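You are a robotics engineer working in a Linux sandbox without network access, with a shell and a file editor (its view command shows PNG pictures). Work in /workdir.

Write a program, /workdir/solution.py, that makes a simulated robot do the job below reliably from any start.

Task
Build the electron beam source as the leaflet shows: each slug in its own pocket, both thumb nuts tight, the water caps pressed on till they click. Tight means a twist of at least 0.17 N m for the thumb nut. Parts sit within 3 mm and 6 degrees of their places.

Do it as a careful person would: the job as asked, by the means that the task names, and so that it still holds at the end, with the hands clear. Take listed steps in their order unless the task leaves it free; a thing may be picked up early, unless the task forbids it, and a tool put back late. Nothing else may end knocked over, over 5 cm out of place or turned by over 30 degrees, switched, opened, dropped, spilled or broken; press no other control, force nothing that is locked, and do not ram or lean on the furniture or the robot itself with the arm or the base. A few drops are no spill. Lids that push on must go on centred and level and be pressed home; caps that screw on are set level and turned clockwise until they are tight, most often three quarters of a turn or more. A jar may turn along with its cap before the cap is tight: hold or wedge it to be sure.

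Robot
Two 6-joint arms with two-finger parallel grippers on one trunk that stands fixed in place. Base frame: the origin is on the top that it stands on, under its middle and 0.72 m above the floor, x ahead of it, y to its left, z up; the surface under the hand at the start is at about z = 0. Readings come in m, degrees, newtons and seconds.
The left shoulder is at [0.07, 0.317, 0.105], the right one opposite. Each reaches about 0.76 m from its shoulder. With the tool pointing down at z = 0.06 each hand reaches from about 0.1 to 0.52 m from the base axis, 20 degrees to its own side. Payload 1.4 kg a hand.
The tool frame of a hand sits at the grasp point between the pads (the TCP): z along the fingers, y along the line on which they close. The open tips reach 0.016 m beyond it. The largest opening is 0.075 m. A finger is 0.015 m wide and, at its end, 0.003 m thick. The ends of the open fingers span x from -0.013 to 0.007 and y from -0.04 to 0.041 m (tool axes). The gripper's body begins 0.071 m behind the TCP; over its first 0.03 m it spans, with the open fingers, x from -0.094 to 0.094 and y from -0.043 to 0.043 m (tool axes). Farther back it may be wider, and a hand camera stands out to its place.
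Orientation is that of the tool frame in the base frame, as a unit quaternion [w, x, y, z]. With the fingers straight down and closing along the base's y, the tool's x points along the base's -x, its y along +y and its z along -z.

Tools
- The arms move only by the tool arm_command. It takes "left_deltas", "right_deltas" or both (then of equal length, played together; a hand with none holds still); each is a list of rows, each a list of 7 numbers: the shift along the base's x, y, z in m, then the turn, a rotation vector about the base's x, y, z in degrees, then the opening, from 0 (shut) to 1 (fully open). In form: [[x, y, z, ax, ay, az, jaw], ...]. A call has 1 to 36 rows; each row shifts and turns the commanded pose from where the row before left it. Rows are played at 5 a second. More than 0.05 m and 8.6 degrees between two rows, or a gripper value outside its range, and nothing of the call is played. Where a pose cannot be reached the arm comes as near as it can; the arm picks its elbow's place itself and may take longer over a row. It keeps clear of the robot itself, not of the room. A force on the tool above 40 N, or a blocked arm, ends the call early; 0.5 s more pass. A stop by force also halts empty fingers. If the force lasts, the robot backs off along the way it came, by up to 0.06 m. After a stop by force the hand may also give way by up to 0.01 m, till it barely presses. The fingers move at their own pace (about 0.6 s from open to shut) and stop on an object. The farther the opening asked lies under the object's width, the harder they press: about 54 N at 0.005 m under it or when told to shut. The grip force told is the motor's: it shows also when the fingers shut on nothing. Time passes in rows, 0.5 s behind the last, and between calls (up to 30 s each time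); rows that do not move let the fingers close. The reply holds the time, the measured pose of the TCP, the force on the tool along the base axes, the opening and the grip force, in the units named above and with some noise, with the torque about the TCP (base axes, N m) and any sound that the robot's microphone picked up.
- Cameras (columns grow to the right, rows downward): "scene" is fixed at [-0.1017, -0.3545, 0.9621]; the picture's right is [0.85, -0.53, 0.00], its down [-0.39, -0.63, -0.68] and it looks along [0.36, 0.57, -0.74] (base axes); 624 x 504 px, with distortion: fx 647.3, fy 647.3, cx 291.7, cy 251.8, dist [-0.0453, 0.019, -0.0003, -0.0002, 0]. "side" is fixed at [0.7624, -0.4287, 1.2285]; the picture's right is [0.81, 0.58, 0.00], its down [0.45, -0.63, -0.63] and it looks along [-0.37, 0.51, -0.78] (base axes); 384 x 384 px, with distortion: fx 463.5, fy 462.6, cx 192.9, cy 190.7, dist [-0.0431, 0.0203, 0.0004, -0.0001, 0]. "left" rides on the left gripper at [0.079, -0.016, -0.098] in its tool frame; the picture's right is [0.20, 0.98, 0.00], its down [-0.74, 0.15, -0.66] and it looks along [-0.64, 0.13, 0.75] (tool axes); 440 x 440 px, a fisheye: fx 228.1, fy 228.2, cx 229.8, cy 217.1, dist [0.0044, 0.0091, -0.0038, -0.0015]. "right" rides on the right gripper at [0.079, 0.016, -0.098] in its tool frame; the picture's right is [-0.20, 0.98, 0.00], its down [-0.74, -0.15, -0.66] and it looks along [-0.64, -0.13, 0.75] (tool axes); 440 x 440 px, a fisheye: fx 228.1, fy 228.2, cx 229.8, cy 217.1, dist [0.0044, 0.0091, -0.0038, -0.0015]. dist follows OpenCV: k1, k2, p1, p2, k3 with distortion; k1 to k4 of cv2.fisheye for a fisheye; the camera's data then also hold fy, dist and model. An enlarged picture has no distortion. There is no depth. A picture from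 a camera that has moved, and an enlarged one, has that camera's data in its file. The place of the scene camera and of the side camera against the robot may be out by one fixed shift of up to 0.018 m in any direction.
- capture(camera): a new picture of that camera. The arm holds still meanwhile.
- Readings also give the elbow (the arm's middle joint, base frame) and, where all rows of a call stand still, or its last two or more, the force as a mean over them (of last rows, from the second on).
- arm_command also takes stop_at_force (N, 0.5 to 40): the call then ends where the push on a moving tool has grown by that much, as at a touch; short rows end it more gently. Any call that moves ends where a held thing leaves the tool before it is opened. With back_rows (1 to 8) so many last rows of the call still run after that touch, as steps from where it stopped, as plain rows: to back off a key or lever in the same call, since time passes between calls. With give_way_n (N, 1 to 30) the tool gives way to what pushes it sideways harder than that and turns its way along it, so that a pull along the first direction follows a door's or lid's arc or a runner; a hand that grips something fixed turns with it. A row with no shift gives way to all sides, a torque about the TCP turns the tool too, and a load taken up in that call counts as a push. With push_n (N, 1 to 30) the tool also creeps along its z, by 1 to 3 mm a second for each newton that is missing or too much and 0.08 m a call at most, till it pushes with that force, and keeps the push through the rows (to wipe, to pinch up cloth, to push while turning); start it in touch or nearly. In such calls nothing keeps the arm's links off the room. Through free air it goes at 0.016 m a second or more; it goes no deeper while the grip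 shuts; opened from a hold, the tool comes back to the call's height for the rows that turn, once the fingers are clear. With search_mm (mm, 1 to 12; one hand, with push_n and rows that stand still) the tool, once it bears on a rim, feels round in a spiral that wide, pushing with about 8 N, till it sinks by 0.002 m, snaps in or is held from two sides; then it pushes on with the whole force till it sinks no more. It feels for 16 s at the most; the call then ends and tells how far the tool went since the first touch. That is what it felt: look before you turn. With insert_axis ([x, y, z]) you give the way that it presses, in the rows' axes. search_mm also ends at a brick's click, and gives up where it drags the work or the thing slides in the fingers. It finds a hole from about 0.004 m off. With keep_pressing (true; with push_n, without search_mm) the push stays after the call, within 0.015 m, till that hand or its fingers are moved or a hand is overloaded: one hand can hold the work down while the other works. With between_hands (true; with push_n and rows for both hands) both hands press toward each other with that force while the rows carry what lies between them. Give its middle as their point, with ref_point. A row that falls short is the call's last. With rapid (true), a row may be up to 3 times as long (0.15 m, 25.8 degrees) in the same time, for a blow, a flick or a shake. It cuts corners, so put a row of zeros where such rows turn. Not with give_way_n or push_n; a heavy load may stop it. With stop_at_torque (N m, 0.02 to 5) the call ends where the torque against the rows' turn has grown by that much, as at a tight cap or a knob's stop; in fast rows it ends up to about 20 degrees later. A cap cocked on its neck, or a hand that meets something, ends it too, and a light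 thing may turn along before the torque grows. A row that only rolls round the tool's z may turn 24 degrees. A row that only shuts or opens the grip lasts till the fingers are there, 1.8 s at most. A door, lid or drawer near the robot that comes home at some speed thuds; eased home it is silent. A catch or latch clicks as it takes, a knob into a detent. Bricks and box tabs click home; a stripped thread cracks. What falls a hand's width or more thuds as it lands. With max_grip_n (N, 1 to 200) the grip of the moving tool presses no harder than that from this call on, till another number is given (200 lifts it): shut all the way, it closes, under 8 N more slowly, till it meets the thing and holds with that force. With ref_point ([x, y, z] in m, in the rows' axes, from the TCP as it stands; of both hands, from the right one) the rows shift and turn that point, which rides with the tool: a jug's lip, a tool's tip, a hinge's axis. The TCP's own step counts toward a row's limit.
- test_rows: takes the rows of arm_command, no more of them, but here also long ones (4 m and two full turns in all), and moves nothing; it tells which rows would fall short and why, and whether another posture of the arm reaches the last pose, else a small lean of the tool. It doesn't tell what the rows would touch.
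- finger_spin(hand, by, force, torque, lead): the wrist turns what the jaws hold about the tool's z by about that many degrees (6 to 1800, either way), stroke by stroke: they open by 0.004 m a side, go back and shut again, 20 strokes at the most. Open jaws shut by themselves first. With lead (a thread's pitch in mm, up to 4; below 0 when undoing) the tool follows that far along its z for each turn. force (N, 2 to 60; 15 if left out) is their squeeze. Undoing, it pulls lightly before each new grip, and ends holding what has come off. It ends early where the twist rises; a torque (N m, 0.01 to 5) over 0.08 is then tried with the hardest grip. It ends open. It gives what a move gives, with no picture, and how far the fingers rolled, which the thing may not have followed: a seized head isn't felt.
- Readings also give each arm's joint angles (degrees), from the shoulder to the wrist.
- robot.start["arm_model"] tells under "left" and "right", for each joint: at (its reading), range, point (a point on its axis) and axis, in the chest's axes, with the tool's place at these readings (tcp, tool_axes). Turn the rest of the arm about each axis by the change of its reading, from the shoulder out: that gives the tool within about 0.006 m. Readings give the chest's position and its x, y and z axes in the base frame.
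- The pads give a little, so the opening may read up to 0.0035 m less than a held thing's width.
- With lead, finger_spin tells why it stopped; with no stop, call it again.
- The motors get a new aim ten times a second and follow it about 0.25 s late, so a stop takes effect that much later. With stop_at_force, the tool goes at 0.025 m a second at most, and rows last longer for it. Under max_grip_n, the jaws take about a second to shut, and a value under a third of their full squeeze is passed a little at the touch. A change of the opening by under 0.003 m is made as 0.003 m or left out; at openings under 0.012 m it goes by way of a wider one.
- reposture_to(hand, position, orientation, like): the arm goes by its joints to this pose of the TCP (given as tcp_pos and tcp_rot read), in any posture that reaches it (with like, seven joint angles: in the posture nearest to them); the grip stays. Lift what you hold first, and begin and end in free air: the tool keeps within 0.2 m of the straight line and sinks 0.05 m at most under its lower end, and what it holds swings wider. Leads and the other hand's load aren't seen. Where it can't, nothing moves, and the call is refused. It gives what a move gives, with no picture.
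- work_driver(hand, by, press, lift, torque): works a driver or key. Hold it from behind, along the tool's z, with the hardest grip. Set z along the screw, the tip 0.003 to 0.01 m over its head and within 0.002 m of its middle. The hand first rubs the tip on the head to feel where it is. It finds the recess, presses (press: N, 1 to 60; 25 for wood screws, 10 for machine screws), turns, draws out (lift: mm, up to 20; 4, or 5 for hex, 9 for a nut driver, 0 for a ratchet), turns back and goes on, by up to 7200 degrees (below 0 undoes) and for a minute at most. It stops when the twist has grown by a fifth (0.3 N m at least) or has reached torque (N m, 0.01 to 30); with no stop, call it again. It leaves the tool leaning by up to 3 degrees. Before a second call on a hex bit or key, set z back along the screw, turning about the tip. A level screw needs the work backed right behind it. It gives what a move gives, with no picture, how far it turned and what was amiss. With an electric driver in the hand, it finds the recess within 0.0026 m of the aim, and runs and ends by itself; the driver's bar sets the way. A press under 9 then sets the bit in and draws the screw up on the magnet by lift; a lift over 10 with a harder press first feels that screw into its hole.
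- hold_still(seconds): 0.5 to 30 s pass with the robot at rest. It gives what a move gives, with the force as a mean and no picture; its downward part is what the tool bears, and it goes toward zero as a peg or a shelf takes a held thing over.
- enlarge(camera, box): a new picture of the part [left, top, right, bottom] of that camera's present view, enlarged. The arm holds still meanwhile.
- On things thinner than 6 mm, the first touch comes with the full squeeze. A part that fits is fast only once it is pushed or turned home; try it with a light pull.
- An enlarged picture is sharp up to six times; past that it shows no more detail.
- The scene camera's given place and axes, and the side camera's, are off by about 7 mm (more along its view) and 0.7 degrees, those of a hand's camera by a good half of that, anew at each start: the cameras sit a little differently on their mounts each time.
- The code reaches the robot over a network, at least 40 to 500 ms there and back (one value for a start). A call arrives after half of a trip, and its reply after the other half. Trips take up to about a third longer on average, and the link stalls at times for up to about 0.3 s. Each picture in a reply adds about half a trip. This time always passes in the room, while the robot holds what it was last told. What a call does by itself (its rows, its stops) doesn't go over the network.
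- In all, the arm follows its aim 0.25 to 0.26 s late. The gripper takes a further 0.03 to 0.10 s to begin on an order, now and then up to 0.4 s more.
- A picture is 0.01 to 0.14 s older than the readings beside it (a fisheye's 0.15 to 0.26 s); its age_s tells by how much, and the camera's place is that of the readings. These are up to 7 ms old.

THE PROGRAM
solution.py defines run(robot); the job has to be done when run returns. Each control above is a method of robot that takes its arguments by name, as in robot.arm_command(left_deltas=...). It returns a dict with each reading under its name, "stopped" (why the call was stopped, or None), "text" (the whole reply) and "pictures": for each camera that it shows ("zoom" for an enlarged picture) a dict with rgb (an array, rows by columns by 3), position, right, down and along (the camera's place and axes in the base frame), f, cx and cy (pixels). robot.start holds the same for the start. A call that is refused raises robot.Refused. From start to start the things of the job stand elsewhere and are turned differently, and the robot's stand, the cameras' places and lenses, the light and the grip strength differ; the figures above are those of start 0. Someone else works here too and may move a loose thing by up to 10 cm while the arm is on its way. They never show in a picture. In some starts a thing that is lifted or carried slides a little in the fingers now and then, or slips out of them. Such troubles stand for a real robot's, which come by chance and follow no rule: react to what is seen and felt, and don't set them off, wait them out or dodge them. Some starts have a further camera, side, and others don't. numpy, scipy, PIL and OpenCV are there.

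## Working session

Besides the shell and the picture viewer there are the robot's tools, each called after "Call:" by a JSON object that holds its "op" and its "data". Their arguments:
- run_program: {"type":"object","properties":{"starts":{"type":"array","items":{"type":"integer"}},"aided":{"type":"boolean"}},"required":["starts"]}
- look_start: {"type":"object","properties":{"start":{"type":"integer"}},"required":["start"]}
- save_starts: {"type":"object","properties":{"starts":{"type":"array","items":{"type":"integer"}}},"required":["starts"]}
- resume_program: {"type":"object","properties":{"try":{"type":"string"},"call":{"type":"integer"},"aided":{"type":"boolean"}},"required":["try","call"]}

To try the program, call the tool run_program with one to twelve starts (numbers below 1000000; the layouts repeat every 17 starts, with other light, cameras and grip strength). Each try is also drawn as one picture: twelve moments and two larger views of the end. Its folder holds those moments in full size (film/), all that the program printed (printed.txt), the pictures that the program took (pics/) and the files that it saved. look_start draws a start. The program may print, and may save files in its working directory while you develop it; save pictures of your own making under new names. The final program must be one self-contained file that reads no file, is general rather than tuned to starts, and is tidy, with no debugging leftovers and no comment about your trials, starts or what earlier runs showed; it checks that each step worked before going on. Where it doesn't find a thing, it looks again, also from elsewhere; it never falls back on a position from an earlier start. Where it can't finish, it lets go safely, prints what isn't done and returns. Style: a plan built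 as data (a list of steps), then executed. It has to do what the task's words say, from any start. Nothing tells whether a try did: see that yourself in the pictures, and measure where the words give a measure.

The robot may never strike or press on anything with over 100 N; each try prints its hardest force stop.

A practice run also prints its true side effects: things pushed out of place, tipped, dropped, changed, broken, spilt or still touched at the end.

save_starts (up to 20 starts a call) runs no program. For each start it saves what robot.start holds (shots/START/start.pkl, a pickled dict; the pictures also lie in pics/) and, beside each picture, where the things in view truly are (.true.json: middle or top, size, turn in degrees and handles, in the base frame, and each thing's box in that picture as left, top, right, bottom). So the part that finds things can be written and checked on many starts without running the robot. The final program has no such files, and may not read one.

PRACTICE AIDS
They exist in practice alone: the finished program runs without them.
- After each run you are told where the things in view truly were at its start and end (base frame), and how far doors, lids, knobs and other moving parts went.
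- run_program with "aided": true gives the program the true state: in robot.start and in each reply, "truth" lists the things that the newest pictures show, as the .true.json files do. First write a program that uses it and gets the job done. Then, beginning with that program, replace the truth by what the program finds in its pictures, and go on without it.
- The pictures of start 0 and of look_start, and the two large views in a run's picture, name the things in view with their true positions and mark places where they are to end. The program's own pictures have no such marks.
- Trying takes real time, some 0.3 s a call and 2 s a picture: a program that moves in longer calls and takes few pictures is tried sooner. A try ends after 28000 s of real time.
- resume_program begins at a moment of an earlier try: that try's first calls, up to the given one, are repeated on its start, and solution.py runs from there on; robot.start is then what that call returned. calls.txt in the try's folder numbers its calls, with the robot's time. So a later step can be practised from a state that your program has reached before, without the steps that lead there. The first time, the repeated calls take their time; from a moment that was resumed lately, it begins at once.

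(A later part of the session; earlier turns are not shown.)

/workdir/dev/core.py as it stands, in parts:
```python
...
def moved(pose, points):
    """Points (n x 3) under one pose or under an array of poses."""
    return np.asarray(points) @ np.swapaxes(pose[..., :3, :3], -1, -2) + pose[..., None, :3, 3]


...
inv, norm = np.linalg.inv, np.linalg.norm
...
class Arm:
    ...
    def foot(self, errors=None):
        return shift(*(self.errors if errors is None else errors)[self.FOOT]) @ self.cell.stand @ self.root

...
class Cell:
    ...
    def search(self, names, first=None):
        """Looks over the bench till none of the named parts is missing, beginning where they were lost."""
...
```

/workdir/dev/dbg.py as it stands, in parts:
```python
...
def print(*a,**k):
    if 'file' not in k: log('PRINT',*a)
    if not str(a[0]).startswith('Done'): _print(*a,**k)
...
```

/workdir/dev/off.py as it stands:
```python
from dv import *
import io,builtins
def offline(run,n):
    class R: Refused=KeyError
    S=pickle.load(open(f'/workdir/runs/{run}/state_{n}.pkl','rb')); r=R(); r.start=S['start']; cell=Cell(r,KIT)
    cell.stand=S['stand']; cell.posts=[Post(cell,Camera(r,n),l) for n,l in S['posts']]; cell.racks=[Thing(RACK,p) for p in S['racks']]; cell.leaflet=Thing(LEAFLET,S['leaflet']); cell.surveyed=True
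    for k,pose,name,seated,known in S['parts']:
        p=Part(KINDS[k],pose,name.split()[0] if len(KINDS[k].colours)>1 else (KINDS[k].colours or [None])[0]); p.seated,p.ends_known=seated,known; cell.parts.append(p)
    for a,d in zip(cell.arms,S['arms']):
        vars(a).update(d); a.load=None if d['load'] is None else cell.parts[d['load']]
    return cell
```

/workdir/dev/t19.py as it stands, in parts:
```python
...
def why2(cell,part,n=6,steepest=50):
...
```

```bash
cd /workdir/dev; ls ../runs | tail -10; cat > t20.py <<'E'
from t19 import *
from off import offline
import glob,re
def last(run): return max(int(re.search(r'state_(\d+)',f)[1]) for f in glob.glob(f'/workdir/runs/{run}/state_*'))
if __name__=='__main__':
  for run,name in (('027_start14','insulator'),('027_start20','yellow slug'),('027_start21','red cap'),('027_start28','yellow slug')):
    cell=offline(run,last(run)); part=[p for p in cell.parts if p.name==name and not p.seated][0]
    print(run,last(run),part.pose[:3,3].round(),part.pose[:3,2].round(2),'in leaflet frame',moved(inv(cell.leaflet.pose),[part.middle])[0].round(),'stand',cell.stand[:2,3].round(),[moved(inv(a.foot()),[part.middle])[0].round() for a in cell.arms]); why2(cell,part,3)
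E
python t20.py
```

```text
026_start14
027_start13
027_start14
027_start15
027_start16
027_start17
027_start20
027_start21
027_start23
027_start28
027_start14 492 [ 237. -298.    0.] [0. 0. 1.] in leaflet frame [  41. -249.    9.] stand [-358. -308.] [array([ 517., -273.,   13.]), array([530., 330.,   8.])]
  left slant 45.0 [-35.  52.  60.  33.  33.  36.] LOW t1:3.3(b85,r12) floor:5.1(b22,r2) HIGH t1:15.4(b65,r6) ped:30.0(b3,r52)
  left slant 45.0 [-33.  46.  72.  20.  23.  21.] LOW t1:0.0(b95,r14) floor:5.1(b22,r2) HIGH t1:15.5(b67,r6) ped:30.0(b3,r52)
  left slant 38.0 [-32.  51.  58.  35.  19.  22.] LOW t1:-4.2(b113,r16) floor:4.9(b22,r2) HIGH t1:10.8(b75,r8) ped:30.0(b3,r52)
  right slant 45.0 [27. 58. 48. 35. 22. 26.] LOW floor:5.2(b23,r2) t1:12.8(b85,r12) HIGH t1:22.5(b55,r4) ped:30.0(b3,r52)
  right slant 45.0 [29. 54. 58. 26. 10. 12.] LOW floor:5.2(b23,r2) t1:9.1(b85,r12) HIGH t1:20.3(b55,r4) ped:30.0(b3,r52)
  right slant 45.0 [32. 52. 60. 23. -2. -0.] LOW t1:4.7(b85,r12) floor:5.2(b22,r2) HIGH t1:18.8(b65,r6) ped:30.0(b3,r52)
027_start20 241 [271. 261.   0.] [0. 0. 1.] in leaflet frame [ 76. 254.  12.] stand [-354.   78.] [array([ 553., -118.,   13.]), array([552., 482.,  14.])]
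  left slant 45.0 [ -4.  51.  57.  42. -38. -51.] LOW t1:9.1(b94,r14) floor:16.1(b23,r2) HIGH t1:18.6(b84,r12) ped:30.0(b3,r52)
  left slant 45.0 [ -6.  44.  72.  26. -29. -34.] LOW t1:4.2(b114,r16) floor:16.1(b22,r2) HIGH t1:14.5(b84,r12) ped:30.0(b3,r52)
  left slant 45.0 [ -8.  39.  80.  16. -17. -19.] LOW t1:-1.9(b114,r16) floor:16.1(b22,r2) HIGH t1:9.4(b84,r12) ped:30.0(b3,r52)
027_start21 881 [-199. -416.    9.] [-0.38 -0.93 -0.  ] in leaflet frame [-399. -427.    9.] stand [-342. -232.] [array([  80., -500.,   11.]), array([ 63., 100.,  13.])]
  left slant 25.0 [-79.  44.  68.  47. -13. -29.] LOW t3:-9.6(b64,r6) floor:3.1(b23,r2) HIGH t3:-1.6(b94,r14) t27:19.0(b94,r14)
  right slant 25.0 [ 62.   8. 131.  62.  -3.   3.] LOW own:-8.8(b-1,r12) ped:-2.1(b122,r24) HIGH own:-1.8(b-1,r12) ped:4.5(b23,r2)
  right slant 12.0 [ 61.  -7. 138.  57.  -2.   5.] LOW ped:-38.6(b122,r24) own:-22.7(b-1,r12) HIGH own:-7.5(b-1,r12) ped:4.5(b23,r2)
  right slant 0.0 [ 59. -21. 144.  52.  -0.   7.] LOW ped:-54.0(b122,r24) own:-26.6(b-1,r12) HIGH own:-22.2(b-1,r12) ped:3.4(b122,r24)
027_start28 291 [-270.  342.    0.] [0. 0. 1.] in leaflet frame [-463.  348.   12.] stand [-233.   79.] [array([-74., -30.,  14.]), array([-71., 562.,  14.])]
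  left slant 20.0 [-124.  -13.  146.   69.   -7.   30.] LOW ped:-3.8(b122,r24) own:14.5(b-1,r12) HIGH ped:-0.6(b33,r2) t5:21.5(b4,r56)
  left slant 10.0 [-129.  -25.  149.   68.   -3.   36.] LOW ped:-9.0(b112,r20) t5:-0.7(b4,r56) HIGH t5:-7.7(b4,r56) ped:-7.4(b117,r16)
  left slant 0.0 [-142.  -35.  150.   67.    2.   34.] LOW ped:-13.7(b112,r20) t5:-8.9(b4,r56) HIGH ped:-10.3(b117,r16) t5:-9.0(b4,r56)
  right slant 45.0 [105.  47.  65.  38. -32. -45.] LOW t2:-40.5(b6,r50) t3:-13.8(b94,r14) HIGH t2:-30.6(b7,r38) t3:-5.8(b84,r12)
  right slant 45.0 [113.  58.  58.  53. -42. 107.] LOW t2:-41.5(b6,r50) floor:2.2(b94,r14) HIGH t2:-51.0(b6,r50) t3:7.1(b23,r2)
  right slant 38.0 [112.  59.  52.  60. -35. 107.] LOW t2:-49.8(b6,r50) t3:-3.9(b122,r24) HIGH t2:-56.4(b6,r50) t27:-0.7(b122,r24)
```

```bash
cd /workdir/dev; cat lg.py; grep -n "PUSH\|PRINT\|LOWER.*cap\|FEEL\|LEG.*cap\|TAKE.*cap\|LOCATE.*cap\|TEXT.*heard" ../runs/027_start16/log.txt | sed -n '/cap/,$p' | cut -c1-170 | head -70
```

```text
import sys,re
run,a,b=sys.argv[1],int(sys.argv[2]),int(sys.argv[3]); skip=sys.argv[4:] 
for l in open(f'/workdir/runs/{run}/log.txt'):
    m=re.match(r'\[(\d+) t\d+\] +(.*)',l)
    if m and a<=int(m[1])<=b and "TEXT {'stopped" not in l and not any(s in l for s in skip):
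        print(m[1],re.sub(r' +',' ',re.sub(r'; the commanded.*|stopped in |arm_command |: the force on the tool changed by as much as was asked','',m[2]))[:190])
312:[777 t1162] LEG blue cap left cost 33 hold 58 from [ 18.9 186.6   8.8] to [100.   35.   39.8] j [-25.  -2. 133.  26.  23.  45.] [ -9.  47.  81.  60. -58.  81.]
315:[787 t1177] TAKE blue cap 16.3 58.4
320:[804 t1198] LOWER blue cap 0.2 1.5
321:[805 t1199] PUSH 2.6 -0.2 16.3 None
322:[806 t1200] PUSH 3.8 -0.7 16.3 None
323:[807 t1201] PUSH 4.0 -0.9 16.3 None
324:[808 t1202] PUSH 4.7 -1.0 16.3 None
325:[809 t1204] PUSH 7.4 -1.5 16.3 None
326:[810 t1205] PUSH 11.6 -2.0 16.3 None
327:[811 t1206] PUSH 15.1 -2.2 16.3 None
328:[812 t1208] PUSH 18.6 -2.7 16.3 None
329:[813 t1209] PUSH 20.9 -3.1 16.3 None
330:[814 t1210] PUSH 24.9 -3.4 16.3 None
331:[815 t1211] PUSH 27.1 -3.6 16.3 None
332:[816 t1212] PUSH 26.8 -3.8 16.3 None
333:[817 t1214] PUSH 28.2 -5.7 16.3 None
334:[818 t1215] PUSH 29.8 -7.3 16.3 None
335:[821 t1219] PRINT Trouble: the blue cap does not click
337:[824 t1224] LEG blue cap left cost 21 hold 20 from [100.   35.   39.8] to [100.   35.   39.8] j [-32.  31.  78.  50.   0.   3.] [-32.  31.  78.  50.   0.   3.]
340:[834 t1240] TAKE blue cap 16.1 58.1
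345:[850 t1256] LOWER blue cap 0.7 4.3
346:[851 t1258] PUSH 6.4 0.2 16.1 None
347:[852 t1259] PUSH 10.2 -0.5 16.1 None
348:[853 t1260] PUSH 13.7 -1.1 16.1 None
349:[854 t1261] PUSH 16.3 -1.6 16.1 None
350:[855 t1263] PUSH 18.4 -2.1 16.1 None
351:[856 t1264] TEXT {'heard': 'snap'} heard: snap
352:[856 t1264] PUSH 21.5 -3.4 16.1 snap
355:[861 t1269] LOCATE blue cap True [ 0.8 -0.1 -0.1  0.3 -1.1 -0. ]
358:[865 t1279] LEG red cap right cost 33 hold 58 from [ -68.4 -362.9    8.8] to [100.  -35.   39.8] j [ 25.   7. 135.  51. -26.  64.] [ 28.  16. 118.  -8.  30.  16.]
361:[873 t1296] TAKE red cap 16.6 58.7
368:[890 t1318] LOWER red cap 17.7 -0.1
371:[891 t1324] FEEL_IN red cap -26.2
372:[894 t1328] PRINT Trouble: the red cap does not click
374:[897 t1333] LEG red cap left cost 21 hold 20 from [100.  -35.   39.8] to [100.  -35.   39.8] j [-39.  42.  61.  57.  -2.  -5.] [-39.  42.  61.  57.  -2.  -5.]
377:[903 t1346] PRINT Trouble: the red cap was not where it had been
379:[905 t1350] LEG red cap right cost 21 hold 20 from [113.6 -20.4  12. ] to [100.  -35.   39.8] j [36. 45. 62. 53.  6.  6.] [36. 39. 66. 55.  1. -8.]
382:[920 t1378] TAKE red cap 16.1 58.2
389:[938 t1395] LOWER red cap 16.7 0.3
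391:[939 t1413] FEEL_IN red cap 14.0
392:[939 t1413] PRINT Trouble: the red cap stops 10 mm short
395:[942 t1416] LEG red cap right cost 19 hold 17 from [0. 0. 0.] to [100.  -35.   39.8] j [  -1. -215.  185.  209.    3.   -2.] [35. 44. 57. 64. 11. 20.]
403:[962 t1436] LOWER red cap 17.7 -0.4
405:[963 t1454] FEEL_IN red cap 14.5
406:[963 t1454] PRINT Trouble: the red cap stops 10 mm short
409:[965 t1455] LEG red cap right cost 19 hold 17 from [0. 0. 0.] to [100.  -35.   39.8] j [  -1. -215.  185.  209.    3.   -2.] [ 36.  44.  57.  65.  -7. -38.]
416:[980 t1472] LOWER red cap 17.1 -0.5
418:[981 t1489] FEEL_IN red cap 14.7
419:[981 t1489] PRINT Trouble: the red cap stops 11 mm short
422:[983 t1491] LEG red cap right cost 24 hold 17 from [0. 0. 0.] to [100.  -35.   39.8] j [  -1. -215.  186.  209.    3.   -2.] [36. 42. 60. 60.  2. -9.]
430:[1000 t1508] LOWER red cap 16.3 0.0
432:[1001 t1526] FEEL_IN red cap 14.4
433:[1001 t1526] PRINT Trouble: the red cap stops 10 mm short
436:[1003 t1527] LEG red cap right cost 25 hold 17 from [0. 0. 0.] to [100.  -35.   39.8] j [  -1. -215.  186.  209.    3.   -2.] [35. 44. 56. 64. 11. 20.]
443:[1018 t1543] LOWER red cap 16.3 0.0
445:[1019 t1560] FEEL_IN red cap 14.6
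446:[1019 t1560] PRINT Trouble: the red cap stops 11 mm short
449:[1021 t1562] LEG red cap right cost 24 hold 17 from [0. 0. 0.] to [100.  -35.   39.8] j [  -1. -215.  186.  209.    3.   -2.] [35. 47. 51. 72. 18. 50.]
456:[1036 t1578] LOWER red cap 15.7 -0.2
458:[1037 t1595] FEEL_IN red cap 13.7
459:[1037 t1595] PRINT Trouble: the red cap stops 10 mm short
462:[1039 t1597] LEG red cap right cost 25 hold 18 from [0. 0. 0.] to [100.  -35.   39.8] j [  -1. -215.  185.  209.    3.   -2.] [ 36.  44.  57.  65.  -8. -38.]
469:[1054 t1614] LOWER red cap 17.0 -1.2
471:[1055 t1631] FEEL_IN red cap 14.7
472:[1055 t1631] PRINT Trouble: the red cap stops 11 mm short
475:[1057 t1633] LEG red cap right cost 30 hold 17 from [0. 0. 0.] to [100.  -35.   39.8] j [  -1. -215.  186.  209.    3.   -2.] [36. 43. 60. 61.  2. -9.]
482:[1076 t1653] LOWER red cap 17.1 -0.9
484:[1077 t1670] FEEL_IN red cap 14.4
485:[1077 t1670] PRINT Trouble: the red cap stops 10 mm short
486:[1077 t1670] PRINT gave up at 19 press on the red cap at x 100, y -35 mm on the plate
```

```bash
cd /workdir/dev; cat sf.py; python lg.py 027_start16 861 894; grep -n "red cap" ../runs/027_start15/log.txt | cut -c1-170 | head -12
```

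```text
from dv import *
L=loadfits(sys.argv[1]); a,b=int(sys.argv[2]),int(sys.argv[3]); showfits([d for d in L if a<=d['n']<=b and (len(sys.argv)<5 or d['who'] in sys.argv[4:] or d['shape'] in sys.argv[4:])][:16])
861 fit locate CAP 0.87 sh0.98 [ 0.6 -0.5 -0.1 -0.3 -1.1 -0. ] at [100.6 34.5 39.7]
861 LOCATE blue cap True [ 0.8 -0.1 -0.1 0.3 -1.1 -0. ]
861 STATE 19 861
864 fit confirm CAP 0.91 sh1.00 [-3.9 -1.1 -1. 0.2 0.2 -0.4] at [ -69.1 -362.8 7.9]
865 LEG red cap right cost 33 hold 58 from [ -68.4 -362.9 8.8] to [100. -35. 39.8] j [ 25. 7. 135. 51. -26. 64.] [ 28. 16. 118. -8. 30. 16.]
867 fit confirm CAP 0.82 sh1.00 [ 0.5 -0.6 0.8 -0.3 -0.1 0.9] at [ -67.9 -363.5 9.5]
869 fit confirm CAP 0.76 sh1.00 [-0. 1.3 0.2 -0.1 -0. 0.2] at [ -68.3 -361.7 9.1]
873 TAKE red cap 16.6 58.7
875 fit look_at_plate PLATE 0.58 sh0.21 [-1. -0. -1.6 -0.3 0. -0.2] at [-1. -0. -1.6]
876 fit inspect_load CAP 0.80 sh0.64 [ 1. 0.4 0.6 3. -2.4 0.3] at [100.3 -37.5 75.6]
883 fit look_at_plate PLATE 0.63 sh0.20 [ 1.1 0.8 -0.5 0.2 -0.3 0. ] at [ 1.1 0.8 -0.5]
884 fit inspect_load CAP 0.81 sh0.63 [ 0.4 0.4 0. 0.2 -0.3 0.1] at [ 98.9 -35. 60.5]
889 STOP row 5 (right hand)
890 STOP row 5 (right hand)
890 LOWER red cap 17.7 -0.1
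891 STOP row 5 (right hand): it sank and bears again, or is held from two sides
891 TEXT {'the right tool went since the first touch': [0.0012, 0.0075, -0.0261]} the right tool went since the first touch: [0.0012, 0.0075, -0.0261]
891 FEEL_IN red cap -26.2
894 PRINT Trouble: the red cap does not click
894 STATE recover 894
365:[844 t1218] LEG red cap right cost 44 hold 58 from [ -73.4 -233.5    8.8] to [100.  -35.   39.8] j [ -14.  -15.  155.   35.   31. -101.] [ 29.  17. 118.  -7.  27.  19
368:[853 t1235] TAKE red cap 16.5 51.5
375:[870 t1257] LOWER red cap 16.5 0.6
378:[871 t1263] FEEL_IN red cap -27.6
379:[874 t1267] PRINT Trouble: the red cap does not click
381:[877 t1272] LEG red cap right cost 21 hold 20 from [100.  -35.   39.8] to [100.  -35.   39.8] j [37. 40. 64. 57. -2. -6.] [37. 40. 64. 57. -2. -6.]
385:[881 t1275] PRINT Trouble: the red cap was not where it had been
387:[883 t1278] LEG red cap right cost 22 hold 20 from [108.4 -17.4  12. ] to [100.  -35.   39.8] j [37. 47. 57. 59. 11. 30.] [36. 41. 61. 60.  9. 24.]
389:[989 t1505] PRINT Trouble: the red cap was not where it had been
392:[996 t1508] LEG red cap left cost 30 hold 38 from [109.2 -16.4  12. ] to [100.  -35.   39.8] j [-27.  47.  62.  64. -38. -72.] [-32.  33.  80.  41. -27. -38.]
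395:[1010 t1529] TAKE red cap 16.0 51.7
403:[1027 t1544] LOWER red cap 16.0 1.8
```

```bash
cd /workdir/dev; ls ../runs/027_start16/pics | awk -F_ '$1>=858 && $1<=890' | tr '\n' ' '; ls ../runs/027_start16/pics | wc -l; ls ../runs/027_start16/pics | tail -3; sed -n '/^def loadfits/,/^def shot/p' dv.py; python lg.py 027_start15 836 846; python sf.py 027_start16 864 884 CAP
```

```text
886_zoom.json 886_zoom.png 888_zoom.json 888_zoom.png 512
992_zoom.png
993_zoom.json
993_zoom.png
def loadfits(run):
    L=pickle.load(open(f'/workdir/runs/{run}/d.pkl','rb'))
    for d in L:
        sc=[Balls(*s[1:]) if s[0]=='balls' else Thing(hand_shape(d['arm']['side'],round(d['arm']['width'])) if s[0]=='hand' else getattr(core,s[0]),s[1]) for s in d['screens']]
        d['get']=lambda d=d,sc=sc: View({**d,'rgb':cv2.imdecode(d['jpg'],1)},d['camera'],sc)
    return L
def showfits(ds,n=4,size=380,name='a'):
    ims=[]
    for d in ds:
        v=d['get'](); im=draw(v,getattr(core,d['shape'],None),d['pose'],size/v.size[0]); cv2.putText(im,f"{d['n']} {d['who']} {d['score']:.2f}",(4,14),0,.5,(0,0,255),1); ims.append(im)
    sheet(ims,n,name)
839 fit look_at_plate PLATE 0.65 sh0.18 [ 0.2 -0.5 -0.1 -0.1 -0.2 -0.1] at [ 0.2 -0.5 -0.1]
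840 fit locate CAP 0.96 sh1.00 [ 0.1 -0.4 0.5 -0.1 0.3 0. ] at [100.1 34.6 40.3]
840 LOCATE blue cap True [ 0.4 -0.1 0.5 -0.3 0.1 0. ]
840 STATE 19 840
843 fit confirm CAP 0.87 sh1.00 [-2.3 -1.7 -1.2 -0.7 0.4 -0.1] at [ -74.7 -234.6 7.7]
844 LEG red cap right cost 44 hold 58 from [ -73.4 -233.5 8.8] to [100. -35. 39.8] j [ -14. -15. 155. 35. 31. -101.] [ 29. 17. 118. -7. 27. 19.]
846 fit confirm CAP 0.86 sh1.00 [-1.4 -0.3 -0.4 -0.4 0.2 0.4] at [ -74.8 -233.8 8.3]
```

View /workdir/pics/a.png

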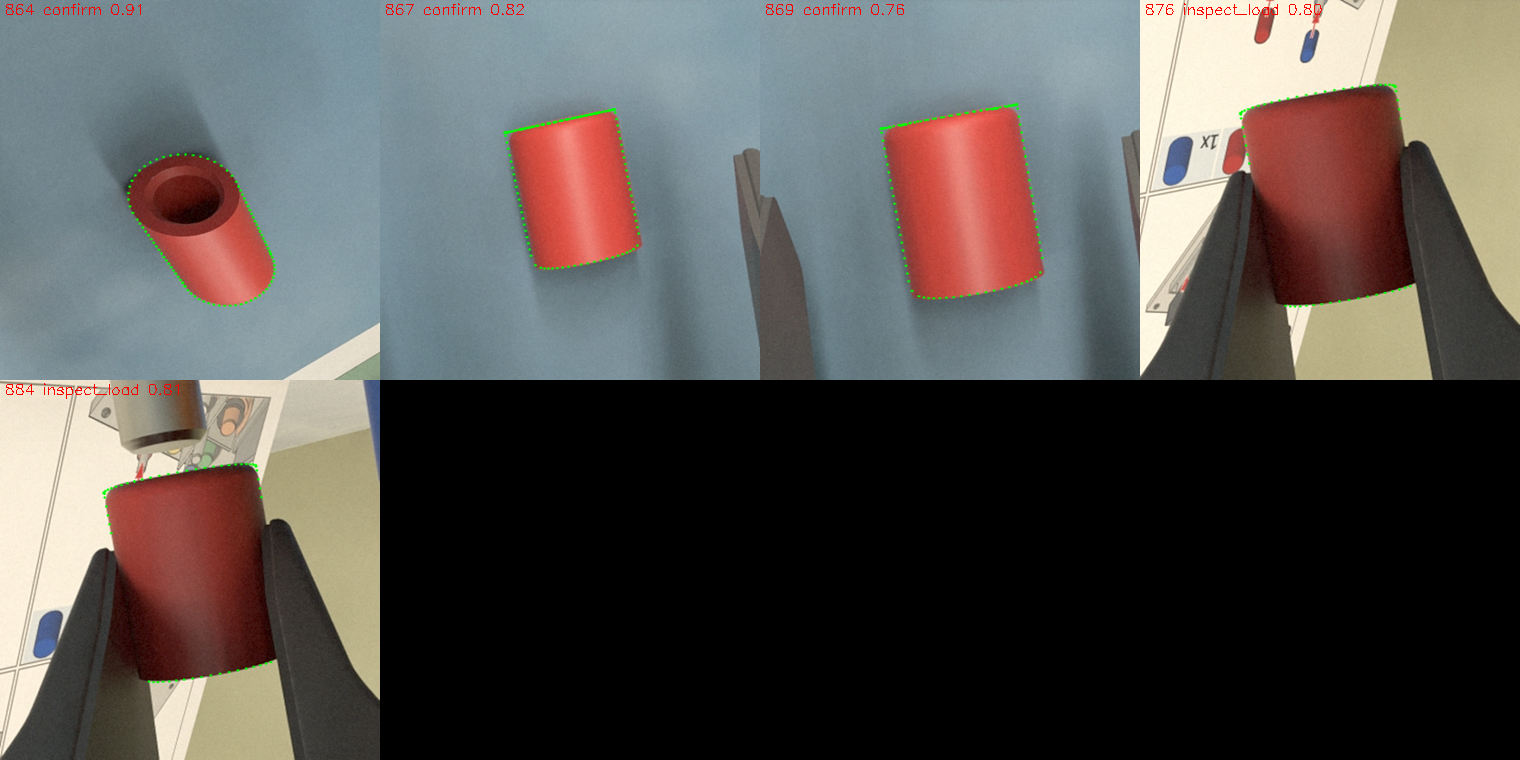

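```bash
cd /workdir/dev; grep -n "PRINT\|STATE 10" ../runs/027_start23/log.txt | cut -c1-110 | head -8; N=$(grep "STATE 10 " ../runs/027_start23/log.txt | sed 's/.*STATE 10 //'); python lg.py 027_start23 $N $((N+30)) | head -24; python sf.py 027_start23 $N $((N+150)) confirm; echo; grep -n "PRINT" ../runs/027_start13/log.txt | cut -c1-110; grep "blocked" -B4 ../runs/027_start15/log.txt | cut -c1-200 | head -8
```

```text
37:[60 t98] PRINT missing {} leaflet [233.    0.3   0.    0.    0.   -0.4]
44:[67 t122] PRINT Trouble: the liner was not where it had been
184:[368 t563] STATE 10 368
193:[408 t638] PRINT Trouble: the pole piece was not where it had been
205:[452 t727] PRINT Trouble: the pole piece was not where it had been
218:[497 t816] PRINT Trouble: the pole piece was not where it had been
230:[557 t964] PRINT Trouble: the pole piece was not where it had been
244:[628 t1111] PRINT Trouble: the pole piece was not where it had been
368 fit locate POLE 0.81 sh0.72 [ 0. 0.5 1.3 0.2 0.2 -0.2] at [15. 85.5 13.3]
368 LOCATE pole piece True [ 0. 0.5 1.3 0.2 0.2 -0.2]
368 STATE 10 368
368 LEG pole piece right cost 36 hold 0 from [ 110.5 -249.5 5. ] to [-205. -70. 0.] j [ 4. 28. 85. 66. -1. -6.] [ 70. -10. 130. 58. -1. -73.]
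370 fit confirm POLE 0.67 sh0.77 [-7.5 0. -0.6 0.6 0.8 0. ] at [ 103. -249.5 4.4]
374 fit detect POLE 0.47 sh0.83 [-3.9 1.7 -0. -0.3 1.5 -0.2] at [ 230.8 -174.7 45. ]
383 fit detect POLE 0.99 sh0.59 [-0. 0. -0. -1.5 0.1 0. ] at [ 312.7 -210.2 -0. ]
390 fit detect POLE 0.99 sh0.59 [-0. -0.1 -0. -1.5 0.1 0. ] at [ 312.7 -210.4 -0. ]
394 fit detect POLE 0.90 sh0.77 [-3.2 0.2 0.8 -1.6 0.4 -0.1] at [ 278.4 -209.8 0.8]
396 fit detect POLE 0.74 sh0.56 [ 0.7 0.3 -0.1 -1.3 -0.4 -0.1] at [ 276. -213.6 3.9]

37:[80 t117] PRINT missing {} leaflet [236.5  -9.    0.    0.    0.    2.9]
85:[180 t253] PRINT Trouble: the right hand is held up by something
93:[188 t260] PRINT Trouble: the right hand is held up by something
291:[694 t966] PRINT Trouble: the nut was not where it had been
374:[920 t1314] PRINT all done
[650 t884]  fit locate NUT 0.86 sh0.98 [ 0.1 -0.5 -0.  -0.2  0.1 -0. ] at [-92.9  25.5  44. ]
[650 t884] LOCATE nut True [ 0.1 -0.5 -0.  -0.2  0.1 -0. ]
[650 t884] STATE 16 650
[650 t884] LEG nut right cost 52 hold 30 from [-202.3 -332.8    0. ] to [  20. -370.    0.] j [-42.   2. 142.  65.  13. -21.] [ 16.  14. 125.  43. -29.  90.]
[652 t895] STOP arm_command stopped in row 10 (right hand): the arm was blocked (arm near the robot's body); the commanded pose is now the
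[652 t895] PRINT Trouble: the right arm was stopped: stopped in row 10 (right hand): the arm was blocked (arm near the robot's body); the commanded pose is now the measured one
```

View /workdir/pics/a.png

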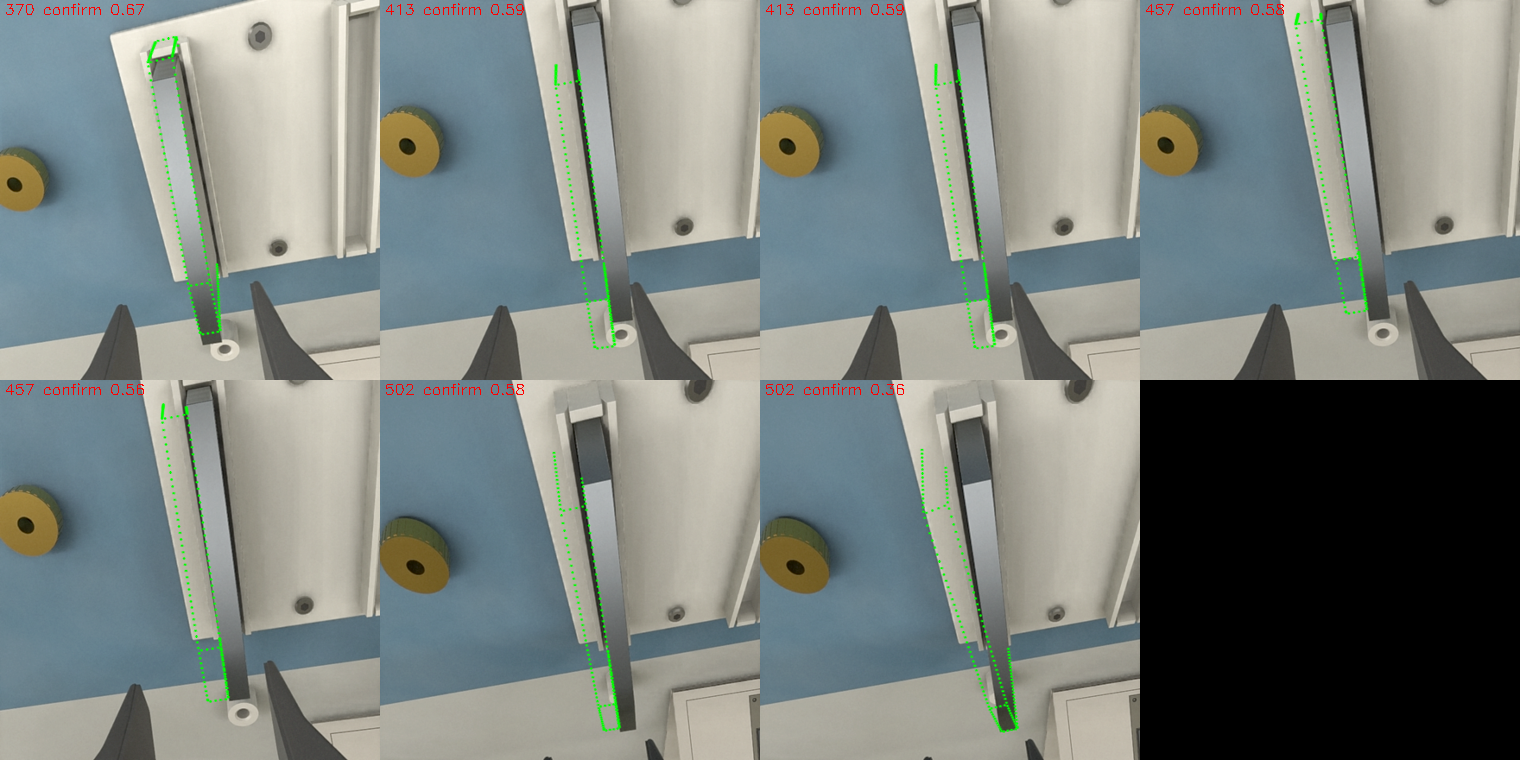

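```bash
cd /workdir; cat src/c_vision.py
```

```text
# ----------------------------------------------------------------------------------------- vision

# score: how well the edges match; weakest: the same for those of the direction that matches worst;
# share: how many of them are in sight; swell: how much larger than its shape the thing looks.
Fit = namedtuple('Fit', 'pose cover score weakest share swell', defaults=[0.0] * 4)


class View:
    """An enlarged picture, the pose of its camera and the things that may stand in its way."""

    def __init__(self, picture, camera, screens=()):
        self.rgb, self.f = np.asarray(picture['rgb']), picture['f']
        self.centre = np.array([picture['cx'], picture['cy']]) - 0.4
        self.size = np.array(self.rgb.shape[1::-1])
        self.camera, self.screens = camera, list(screens)
        self.tones = 100 * np.sqrt(self.rgb.astype(np.float32) / 255 + 0.02)
        self.cache = {}

    @property
    def eye(self):
        return self.camera[:3, 3]

    def project(self, points):
        local = moved(inv(self.camera), points)
        return self.f * local[..., :2] / np.maximum(local[..., 2:], 1e-3) + self.centre

    def sees(self, points, but=None):
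        pixels = self.project(points)
        seen = ((pixels > 2) & (pixels < self.size - 3)).all(1)
        for screen in self.screens:
            if screen is not but and seen.any():
                seen[seen] = ~screen.hides(points[seen], self.eye)
        return seen

    def field(self, blur, soft):
        """Squared gradients, at twice their angle, in units of the picture's grain (soft: under 1)."""
        level = int(round(2 * np.log2(max(blur, 0.8) / 0.8)))
        if (level, soft) not in self.cache:
            if soft:
                field = self.field(blur, False)
                field = field / (1 + norm(field, axis=2, keepdims=True))
            else:
                sigma = 0.8 * 2 ** (level / 2)
                smooth = cv2.GaussianBlur(self.tones, (0, 0), sigma)
                gx, gy = (cv2.Sobel(smooth, -1, i, 1 - i, scale=sigma / 6.4) for i in (1, 0))
                field = np.dstack([(gx * gx - gy * gy).sum(2), (2 * gx * gy).sum(2)])
                field /= np.clip(6 * np.percentile(norm(field[::3, ::3], axis=2), 35), 0.3, 2.5) * sigma ** 0.5
            self.cache[level, soft] = field
        return self.cache[level, soft]

    def across(self, pixels, normals, blur, soft=False):
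        """How strongly edges with these normals show at these pixels."""
        flat = pixels.reshape(len(pixels), -1, 2).astype(np.float32)
        found = np.vstack([cv2.remap(self.field(blur, soft), flat[i:i + 30000], None, cv2.INTER_LINEAR)
                           for i in range(0, len(flat), 30000)]).reshape(pixels.shape)
        nx, ny = normals[..., 0], normals[..., 1]
        return found[..., 0] * (nx * nx - ny * ny) + found[..., 1] * 2 * nx * ny

    def sweep(self, edges, spots, tolerance):
        """How well the edges show when they are shifted to each of the spots."""
        turn = self.camera[:3, :3].astype(np.float32)
        spots, ways = (spots - self.eye).astype(np.float32) @ turn, edges[:, 3:6].astype(np.float32) @ turn
        x, y, z = (spots[:, k, None] + edges[:, :3].astype(np.float32) @ turn[:, k] for k in range(3))
        z = np.maximum(z, 1)
        x, y = x / z, y / z
        nx, ny = ways[:, 1] - y * ways[:, 2], x * ways[:, 2] - ways[:, 0]
        pixels = np.stack([x, y], -1) * np.float32(self.f) + self.centre.astype(np.float32)
        blur = tolerance * self.f / np.median(norm(spots[::17], axis=1))
        return (self.across(pixels, np.stack([nx, ny], -1), blur, True) / (nx * nx + ny * ny + 1e-6)).mean(1)

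    def normals(self, points, directions):
        along = unit(self.project(points + 0.2 * directions) - self.project(points))
        return along[..., ::-1] * [1, -1]

    def trace(self, pose, edges):
        """Pixels and normals of edge points, and how the pixels move with a twist of the pose."""
        points = moved(pose, edges[:, :3])
        pixels = self.project(points)
        rates = np.stack([(self.project(points + 0.01 * pose[:3, k]) - pixels) / 0.01 for k in range(3)], -1)
        rates = np.concatenate([rates, np.radians(np.cross(edges[:, None, :3], rates))], -1)
        return pixels, self.normals(points, edges[:, 3:6] @ pose[:3, :3].T), rates

    def edges_of(self, shape, pose, but=None):
        """The edges in sight, and their share of those that face the camera."""
        edges = shape.edges(moved(inv(pose), [self.eye])[0])
        seen = self.sees(moved(pose, edges[:, :3] + 3 * edges[:, 6:]), but)
        return edges[seen], seen.sum() / max(len(seen), 1)

    def peaks(self, pixels, normals, width):
        """Offsets and strengths of the edges met along each normal."""
        stride = max(0.75, width / 3)
        offsets = stride * np.arange(-9, 10)
        profile = np.sqrt(self.across(pixels[:, None] + offsets[:, None] * normals[:, None],
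                                      normals[:, None], 0.8 * stride).clip(0))
        a, b, c = profile[:, :-2], profile[:, 1:-1], profile[:, 2:]
        strength = (b >= a) * (b > c) * (b > 0.7) * b * b / (1.5 + b * b)
        return offsets[1:-1] + stride * np.clip(0.5 * (a - c) / np.minimum(a - 2 * b + c, -1e-6), -1, 1), strength

    def colour(self, points):
        """Hue (degrees), saturation and brightness at the points."""
        pixels = self.project(points).round().clip(0, self.size - 1).astype(int)
        middling = np.median(self.rgb[pixels[:, 1], pixels[:, 0]], axis=0).astype(np.float32) / 255
        return cv2.cvtColor(middling[None, None], cv2.COLOR_RGB2HSV)[0, 0]

    def busy(self, points):
        """Whether there are edges within about 10 mm of the points."""
        scale, pixels = self.f / np.median(norm(points - self.eye, axis=1)), self.project(points).astype(int)
        edges = cv2.blur(norm(self.field(1.2 * scale, True), axis=2), (int(20 * scale),) * 2)
        return edges[pixels[:, 1], pixels[:, 0]] > 0.12


def best_cells(scores, places, apart, count):
    """Indices of the highest scores, no two of them closer together than apart."""
    scores, chosen = scores.copy(), []
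    while len(chosen) < count and len(scores) and scores.max() > -np.inf:
        chosen.append(int(scores.argmax()))
        scores[norm(places - places[chosen[-1]], axis=1) < apart] = -np.inf
    return chosen


def refine(shape, start, prior, view, pose, width, but):
    """Draws the shape's edges onto those of the picture, from width pixels off down to under one.

    Blur makes things look a little larger or smaller than they are, so the size is fitted too.
    """
    scale = view.f / norm(Thing(shape, pose).middle - view.eye)
    weight, state = np.zeros((7, 7)), np.zeros(7)
    weight[:6, :6], weight[6, 6] = inv(prior), (shape.high[:2].max() / (0.03 + 0.25 / scale)) ** 2
    widths = np.geomspace(max(width, 1.5), 0.7, 4 + int(2 * np.log2(max(width, 1))))
    for k, width in enumerate(widths):
        if k in (0, len(widths) - 2):
            edges, share = view.edges_of(shape, pose, but)
            if len(edges) < 12:
                return Fit(start, prior)
        pixels, normals, rates = view.trace(pose, edges)
        rates = np.einsum('ni,nij->nj', normals, rates)
        rates = np.c_[rates, (rates[:, :3] * (edges[:, :3] - shape.middle)).sum(1)]
        offsets, strength = view.peaks(pixels, normals, width)
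        slack = np.hypot(width, 0.12 * view.f / norm(moved(pose, edges[:, :3]) - view.eye, axis=1))[:, None]
        trust = min(1.0, 60 / len(rates)) / (0.5 * slack[:, 0]) ** 2
        before, state[:6] = np.r_[untwist(inv(start) @ pose), 0], 0
        for _ in range(3):
            misses = (offsets - (rates @ state)[:, None]) / slack
            belief = strength * np.exp(-0.5 * misses ** 2)
            belief /= belief.sum(1, keepdims=True) + 0.15
            information = weight + rates.T @ (rates * (trust * belief.sum(1))[:, None])
            state = np.linalg.solve(information, rates.T @ (trust * (belief * offsets).sum(1)) - weight @ before)
        pose = pose @ twist(state)
    matches = (strength * np.exp(-0.25 * misses ** 2)).max(1)
    by_direction = np.linalg.eigvals(np.linalg.solve(normals.T @ normals + 1e-3 * np.eye(2), normals.T * matches @ normals))
    return Fit(pose, inv(information)[:6, :6], matches.mean(), by_direction.real.min(), share, state[6])


def fit(shape, start, prior, view, but=None, tries=2):
    """The pose near start at which the shape fits the view best; prior is the twist's covariance."""
    edges, _ = view.edges_of(shape, start, but)
    if len(edges) < 8:
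        return Fit(start, prior)
    pixels, normals, rates = view.trace(start, edges[::1 + len(edges) // 300])
    drift = rates.mean(0)
    cover = drift @ prior @ drift.T + np.eye(2)
    reach = 3 * np.sqrt(np.linalg.eigvalsh(cover).max())
    gain = prior @ drift.T @ inv(cover)
    warp = np.sqrt(np.einsum('nij,jk,nik->n', rates, prior - gain @ drift @ prior, rates).mean())
    stride = max(1.0, reach / 16, warp / 3)
    shifts = grid(*[np.arange(-np.ceil(reach / stride), np.ceil(reach / stride) + 1) * stride] * 2)
    odds = np.einsum('ni,ij,nj->n', shifts, inv(cover), shifts)
    shifts, odds = shifts[odds < 12], odds[odds < 12]
    scores = view.across(shifts[:, None] + pixels, normals, 0.8 * stride, soft=True).mean(1) - 0.003 * odds
    fits = [refine(shape, start, prior, view, start @ twist(gain @ shifts[k]), max(1.5 * stride, warp), but)
            for k in best_cells(scores, shifts, 3 * stride, tries)]
    misfit = [untwist(inv(start) @ found.pose) for found in fits]
    return fits[int(np.argmax([f.score - 0.002 * v @ inv(prior) @ v for f, v in zip(fits, misfit)]))]


def turned_edges(shape, pose, eye, count):
    """Some of the edges that the eye sees, from the point on the bench under the pose."""
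    edges = shape.edges(moved(inv(pose), [eye])[0])
    edges = edges[np.linspace(0, len(edges) - 1, min(count, len(edges))).astype(int)]
    return np.c_[moved(pose, edges[:, :3]) - pose[:3, 3] * [1, 1, 0], edges[:, 3:6] @ pose[:3, :3].T]


def best_poses(view, shape, rest, turns, spots, tolerance, count, points=50):
    """Scores and poses at which the shape, resting so and turned by any of the turns, may show."""
    poses = rot('z', turns) @ rest
    middle = shift(*spots[:, :2].mean(0))
    scores = np.array([view.sweep(turned_edges(shape, middle @ pose, view.eye, points), spots, tolerance) for pose in poses])
    poses[:, :2, 3] = 0
    return [(scores[:, k].max(), shift(*spots[k]) @ poses[scores[:, k].argmax()])
            for k in best_cells(scores.max(0), spots, 15, count)]
```

```bash
cd /workdir/dev; python lg.py 027_start13 164 192 | cut -c1-170; python lg.py 027_start13 684 700 | cut -c1-150; grep -B4 "LOST" ../runs/027_start17/log.txt ../runs/027_start21/log.txt -h | cut -c1-190; python sf.py 027_start13 165 195
```

```text
169 LOWER liner 1.1 5.5
173 fit look_at_plate PLATE 0.74 sh0.76 [-1. -1.6 0.5 -0.2 0. -0.1] at [-1. -1.6 0.5]
174 fit locate LINER 0.91 sh0.89 [ 0.8 0.4 0.6 0.2 0.1 -0. ] at [ -9.2 -24.6 43.7]
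174 LOCATE liner True [ 0. 0.9 0.6 0. 0.2 -0. ]
174 STATE 3 174
174 LEG liner right cost 25 hold 0 from [-162.8 -144.9 0. ] to [-10. 25. 43.1] j [ 28. -24. 146. 62. 1. -41.] [ 40. 23. 90. 71. 1. -57.]
177 fit confirm LINER 0.92 sh1.00 [-0.9 -0.8 -0.8 -0.1 0.2 -0.9] at [-163.7 -145.7 -0.8]
178 TEXT {} 
179 fit confirm LINER 0.93 sh1.00 [ 0.1 0.3 -0.3 -0. 0. 1.7] at [-163.2 -145. -0.4]
180 TEXT {} 
180 PRINT Trouble: the right hand is held up by something
180 STATE recover 180
183 LEG liner right cost 31 hold 0 from [-163.1 -145. -0.2] to [-10. 25. 43.1] j [ 28. -24. 146. 62. 1. -41.] [ 40. 23. 91. 71. 1. -57.]
184 TEXT {} 
185 fit confirm LINER 0.91 sh1.00 [-0.5 -0.9 -0.5 0. 0.2 0.3] at [-163.6 -145.8 -0.6]
186 TEXT {} 
187 fit confirm LINER 0.93 sh1.00 [ 0.2 0. -0.1 -0. -0.2 -1.1] at [-162.9 -145.6 -0.3]
188 TEXT {} 
188 PRINT Trouble: the right hand is held up by something
188 STATE recover 188
191 LEG liner right cost 31 hold 20 from [-163.1 -145.6 -0.3] to [-10. 25. 43.1] j [ 24. -0. 136. 68. 7. -21.] [ 63. 18. 103. 65. -19. 84.]
694 fit detect NUT 0.96 sh1.00 [ 0.4 0.3 -0.2 -0.3 -0.1 20.4] at [ 146.8 -117.1 -0.2]
694 PRINT Trouble: the nut was not where it had been
694 STATE recover 694
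697 LEG nut right cost 17 hold 0 from [ 146.8 -117.1 0. ] to [-93. -26. 50.1] j [ 9. 34. 85. 65. 1. -91.] [ 52. 7. 110. 67. 1. 5.]
699 fit confirm NUT 0.92 sh1.00 [-1.3 0.9 -0.8 -0.2 0.5 1.1] at [ 145.5 -116.2 -0.8]
[651 t1133]  fit confirm NUT 0.94 sh1.00 [ 1.7 -1.6 -0.7 -0.1 -0.  -2.1] at [ 163.2 -339.8   -0.8]
[660 t1147] TAKE nut 23.8 53.6
[661 t1150] STOP arm_command stopped in row 12 (right hand): the held thing left the tool; the commanded pose is now the measured one
[661 t1150] PRINT Trouble: the right arm was stopped: stopped in row 12 (right hand): the held thing left the tool; the commanded pose is now the measured one
[661 t1150] PRINT LOST nut [ -38.4 -236.    55.8]
--
[661 t1108]  fit confirm NUT 0.87 sh1.00 [ 0.1  0.1  0.9 -0.2  0.5 -0.4] at [ -39.6 -347.1    0.9]
[663 t1110]  fit confirm NUT 0.92 sh1.00 [ 0.5  0.1  1.  -0.2 -0.1  1.4] at [ -38.7 -346.7    1. ]
[673 t1125] STOP arm_command stopped in row 6 (left hand): the held thing left the tool; the commanded pose is now the measured one
[673 t1125] PRINT Trouble: the left arm was stopped: stopped in row 6 (left hand): the held thing left the tool; the commanded pose is now the measured one
[673 t1125] PRINT LOST nut [ -37.6 -346.5   53.6]
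```

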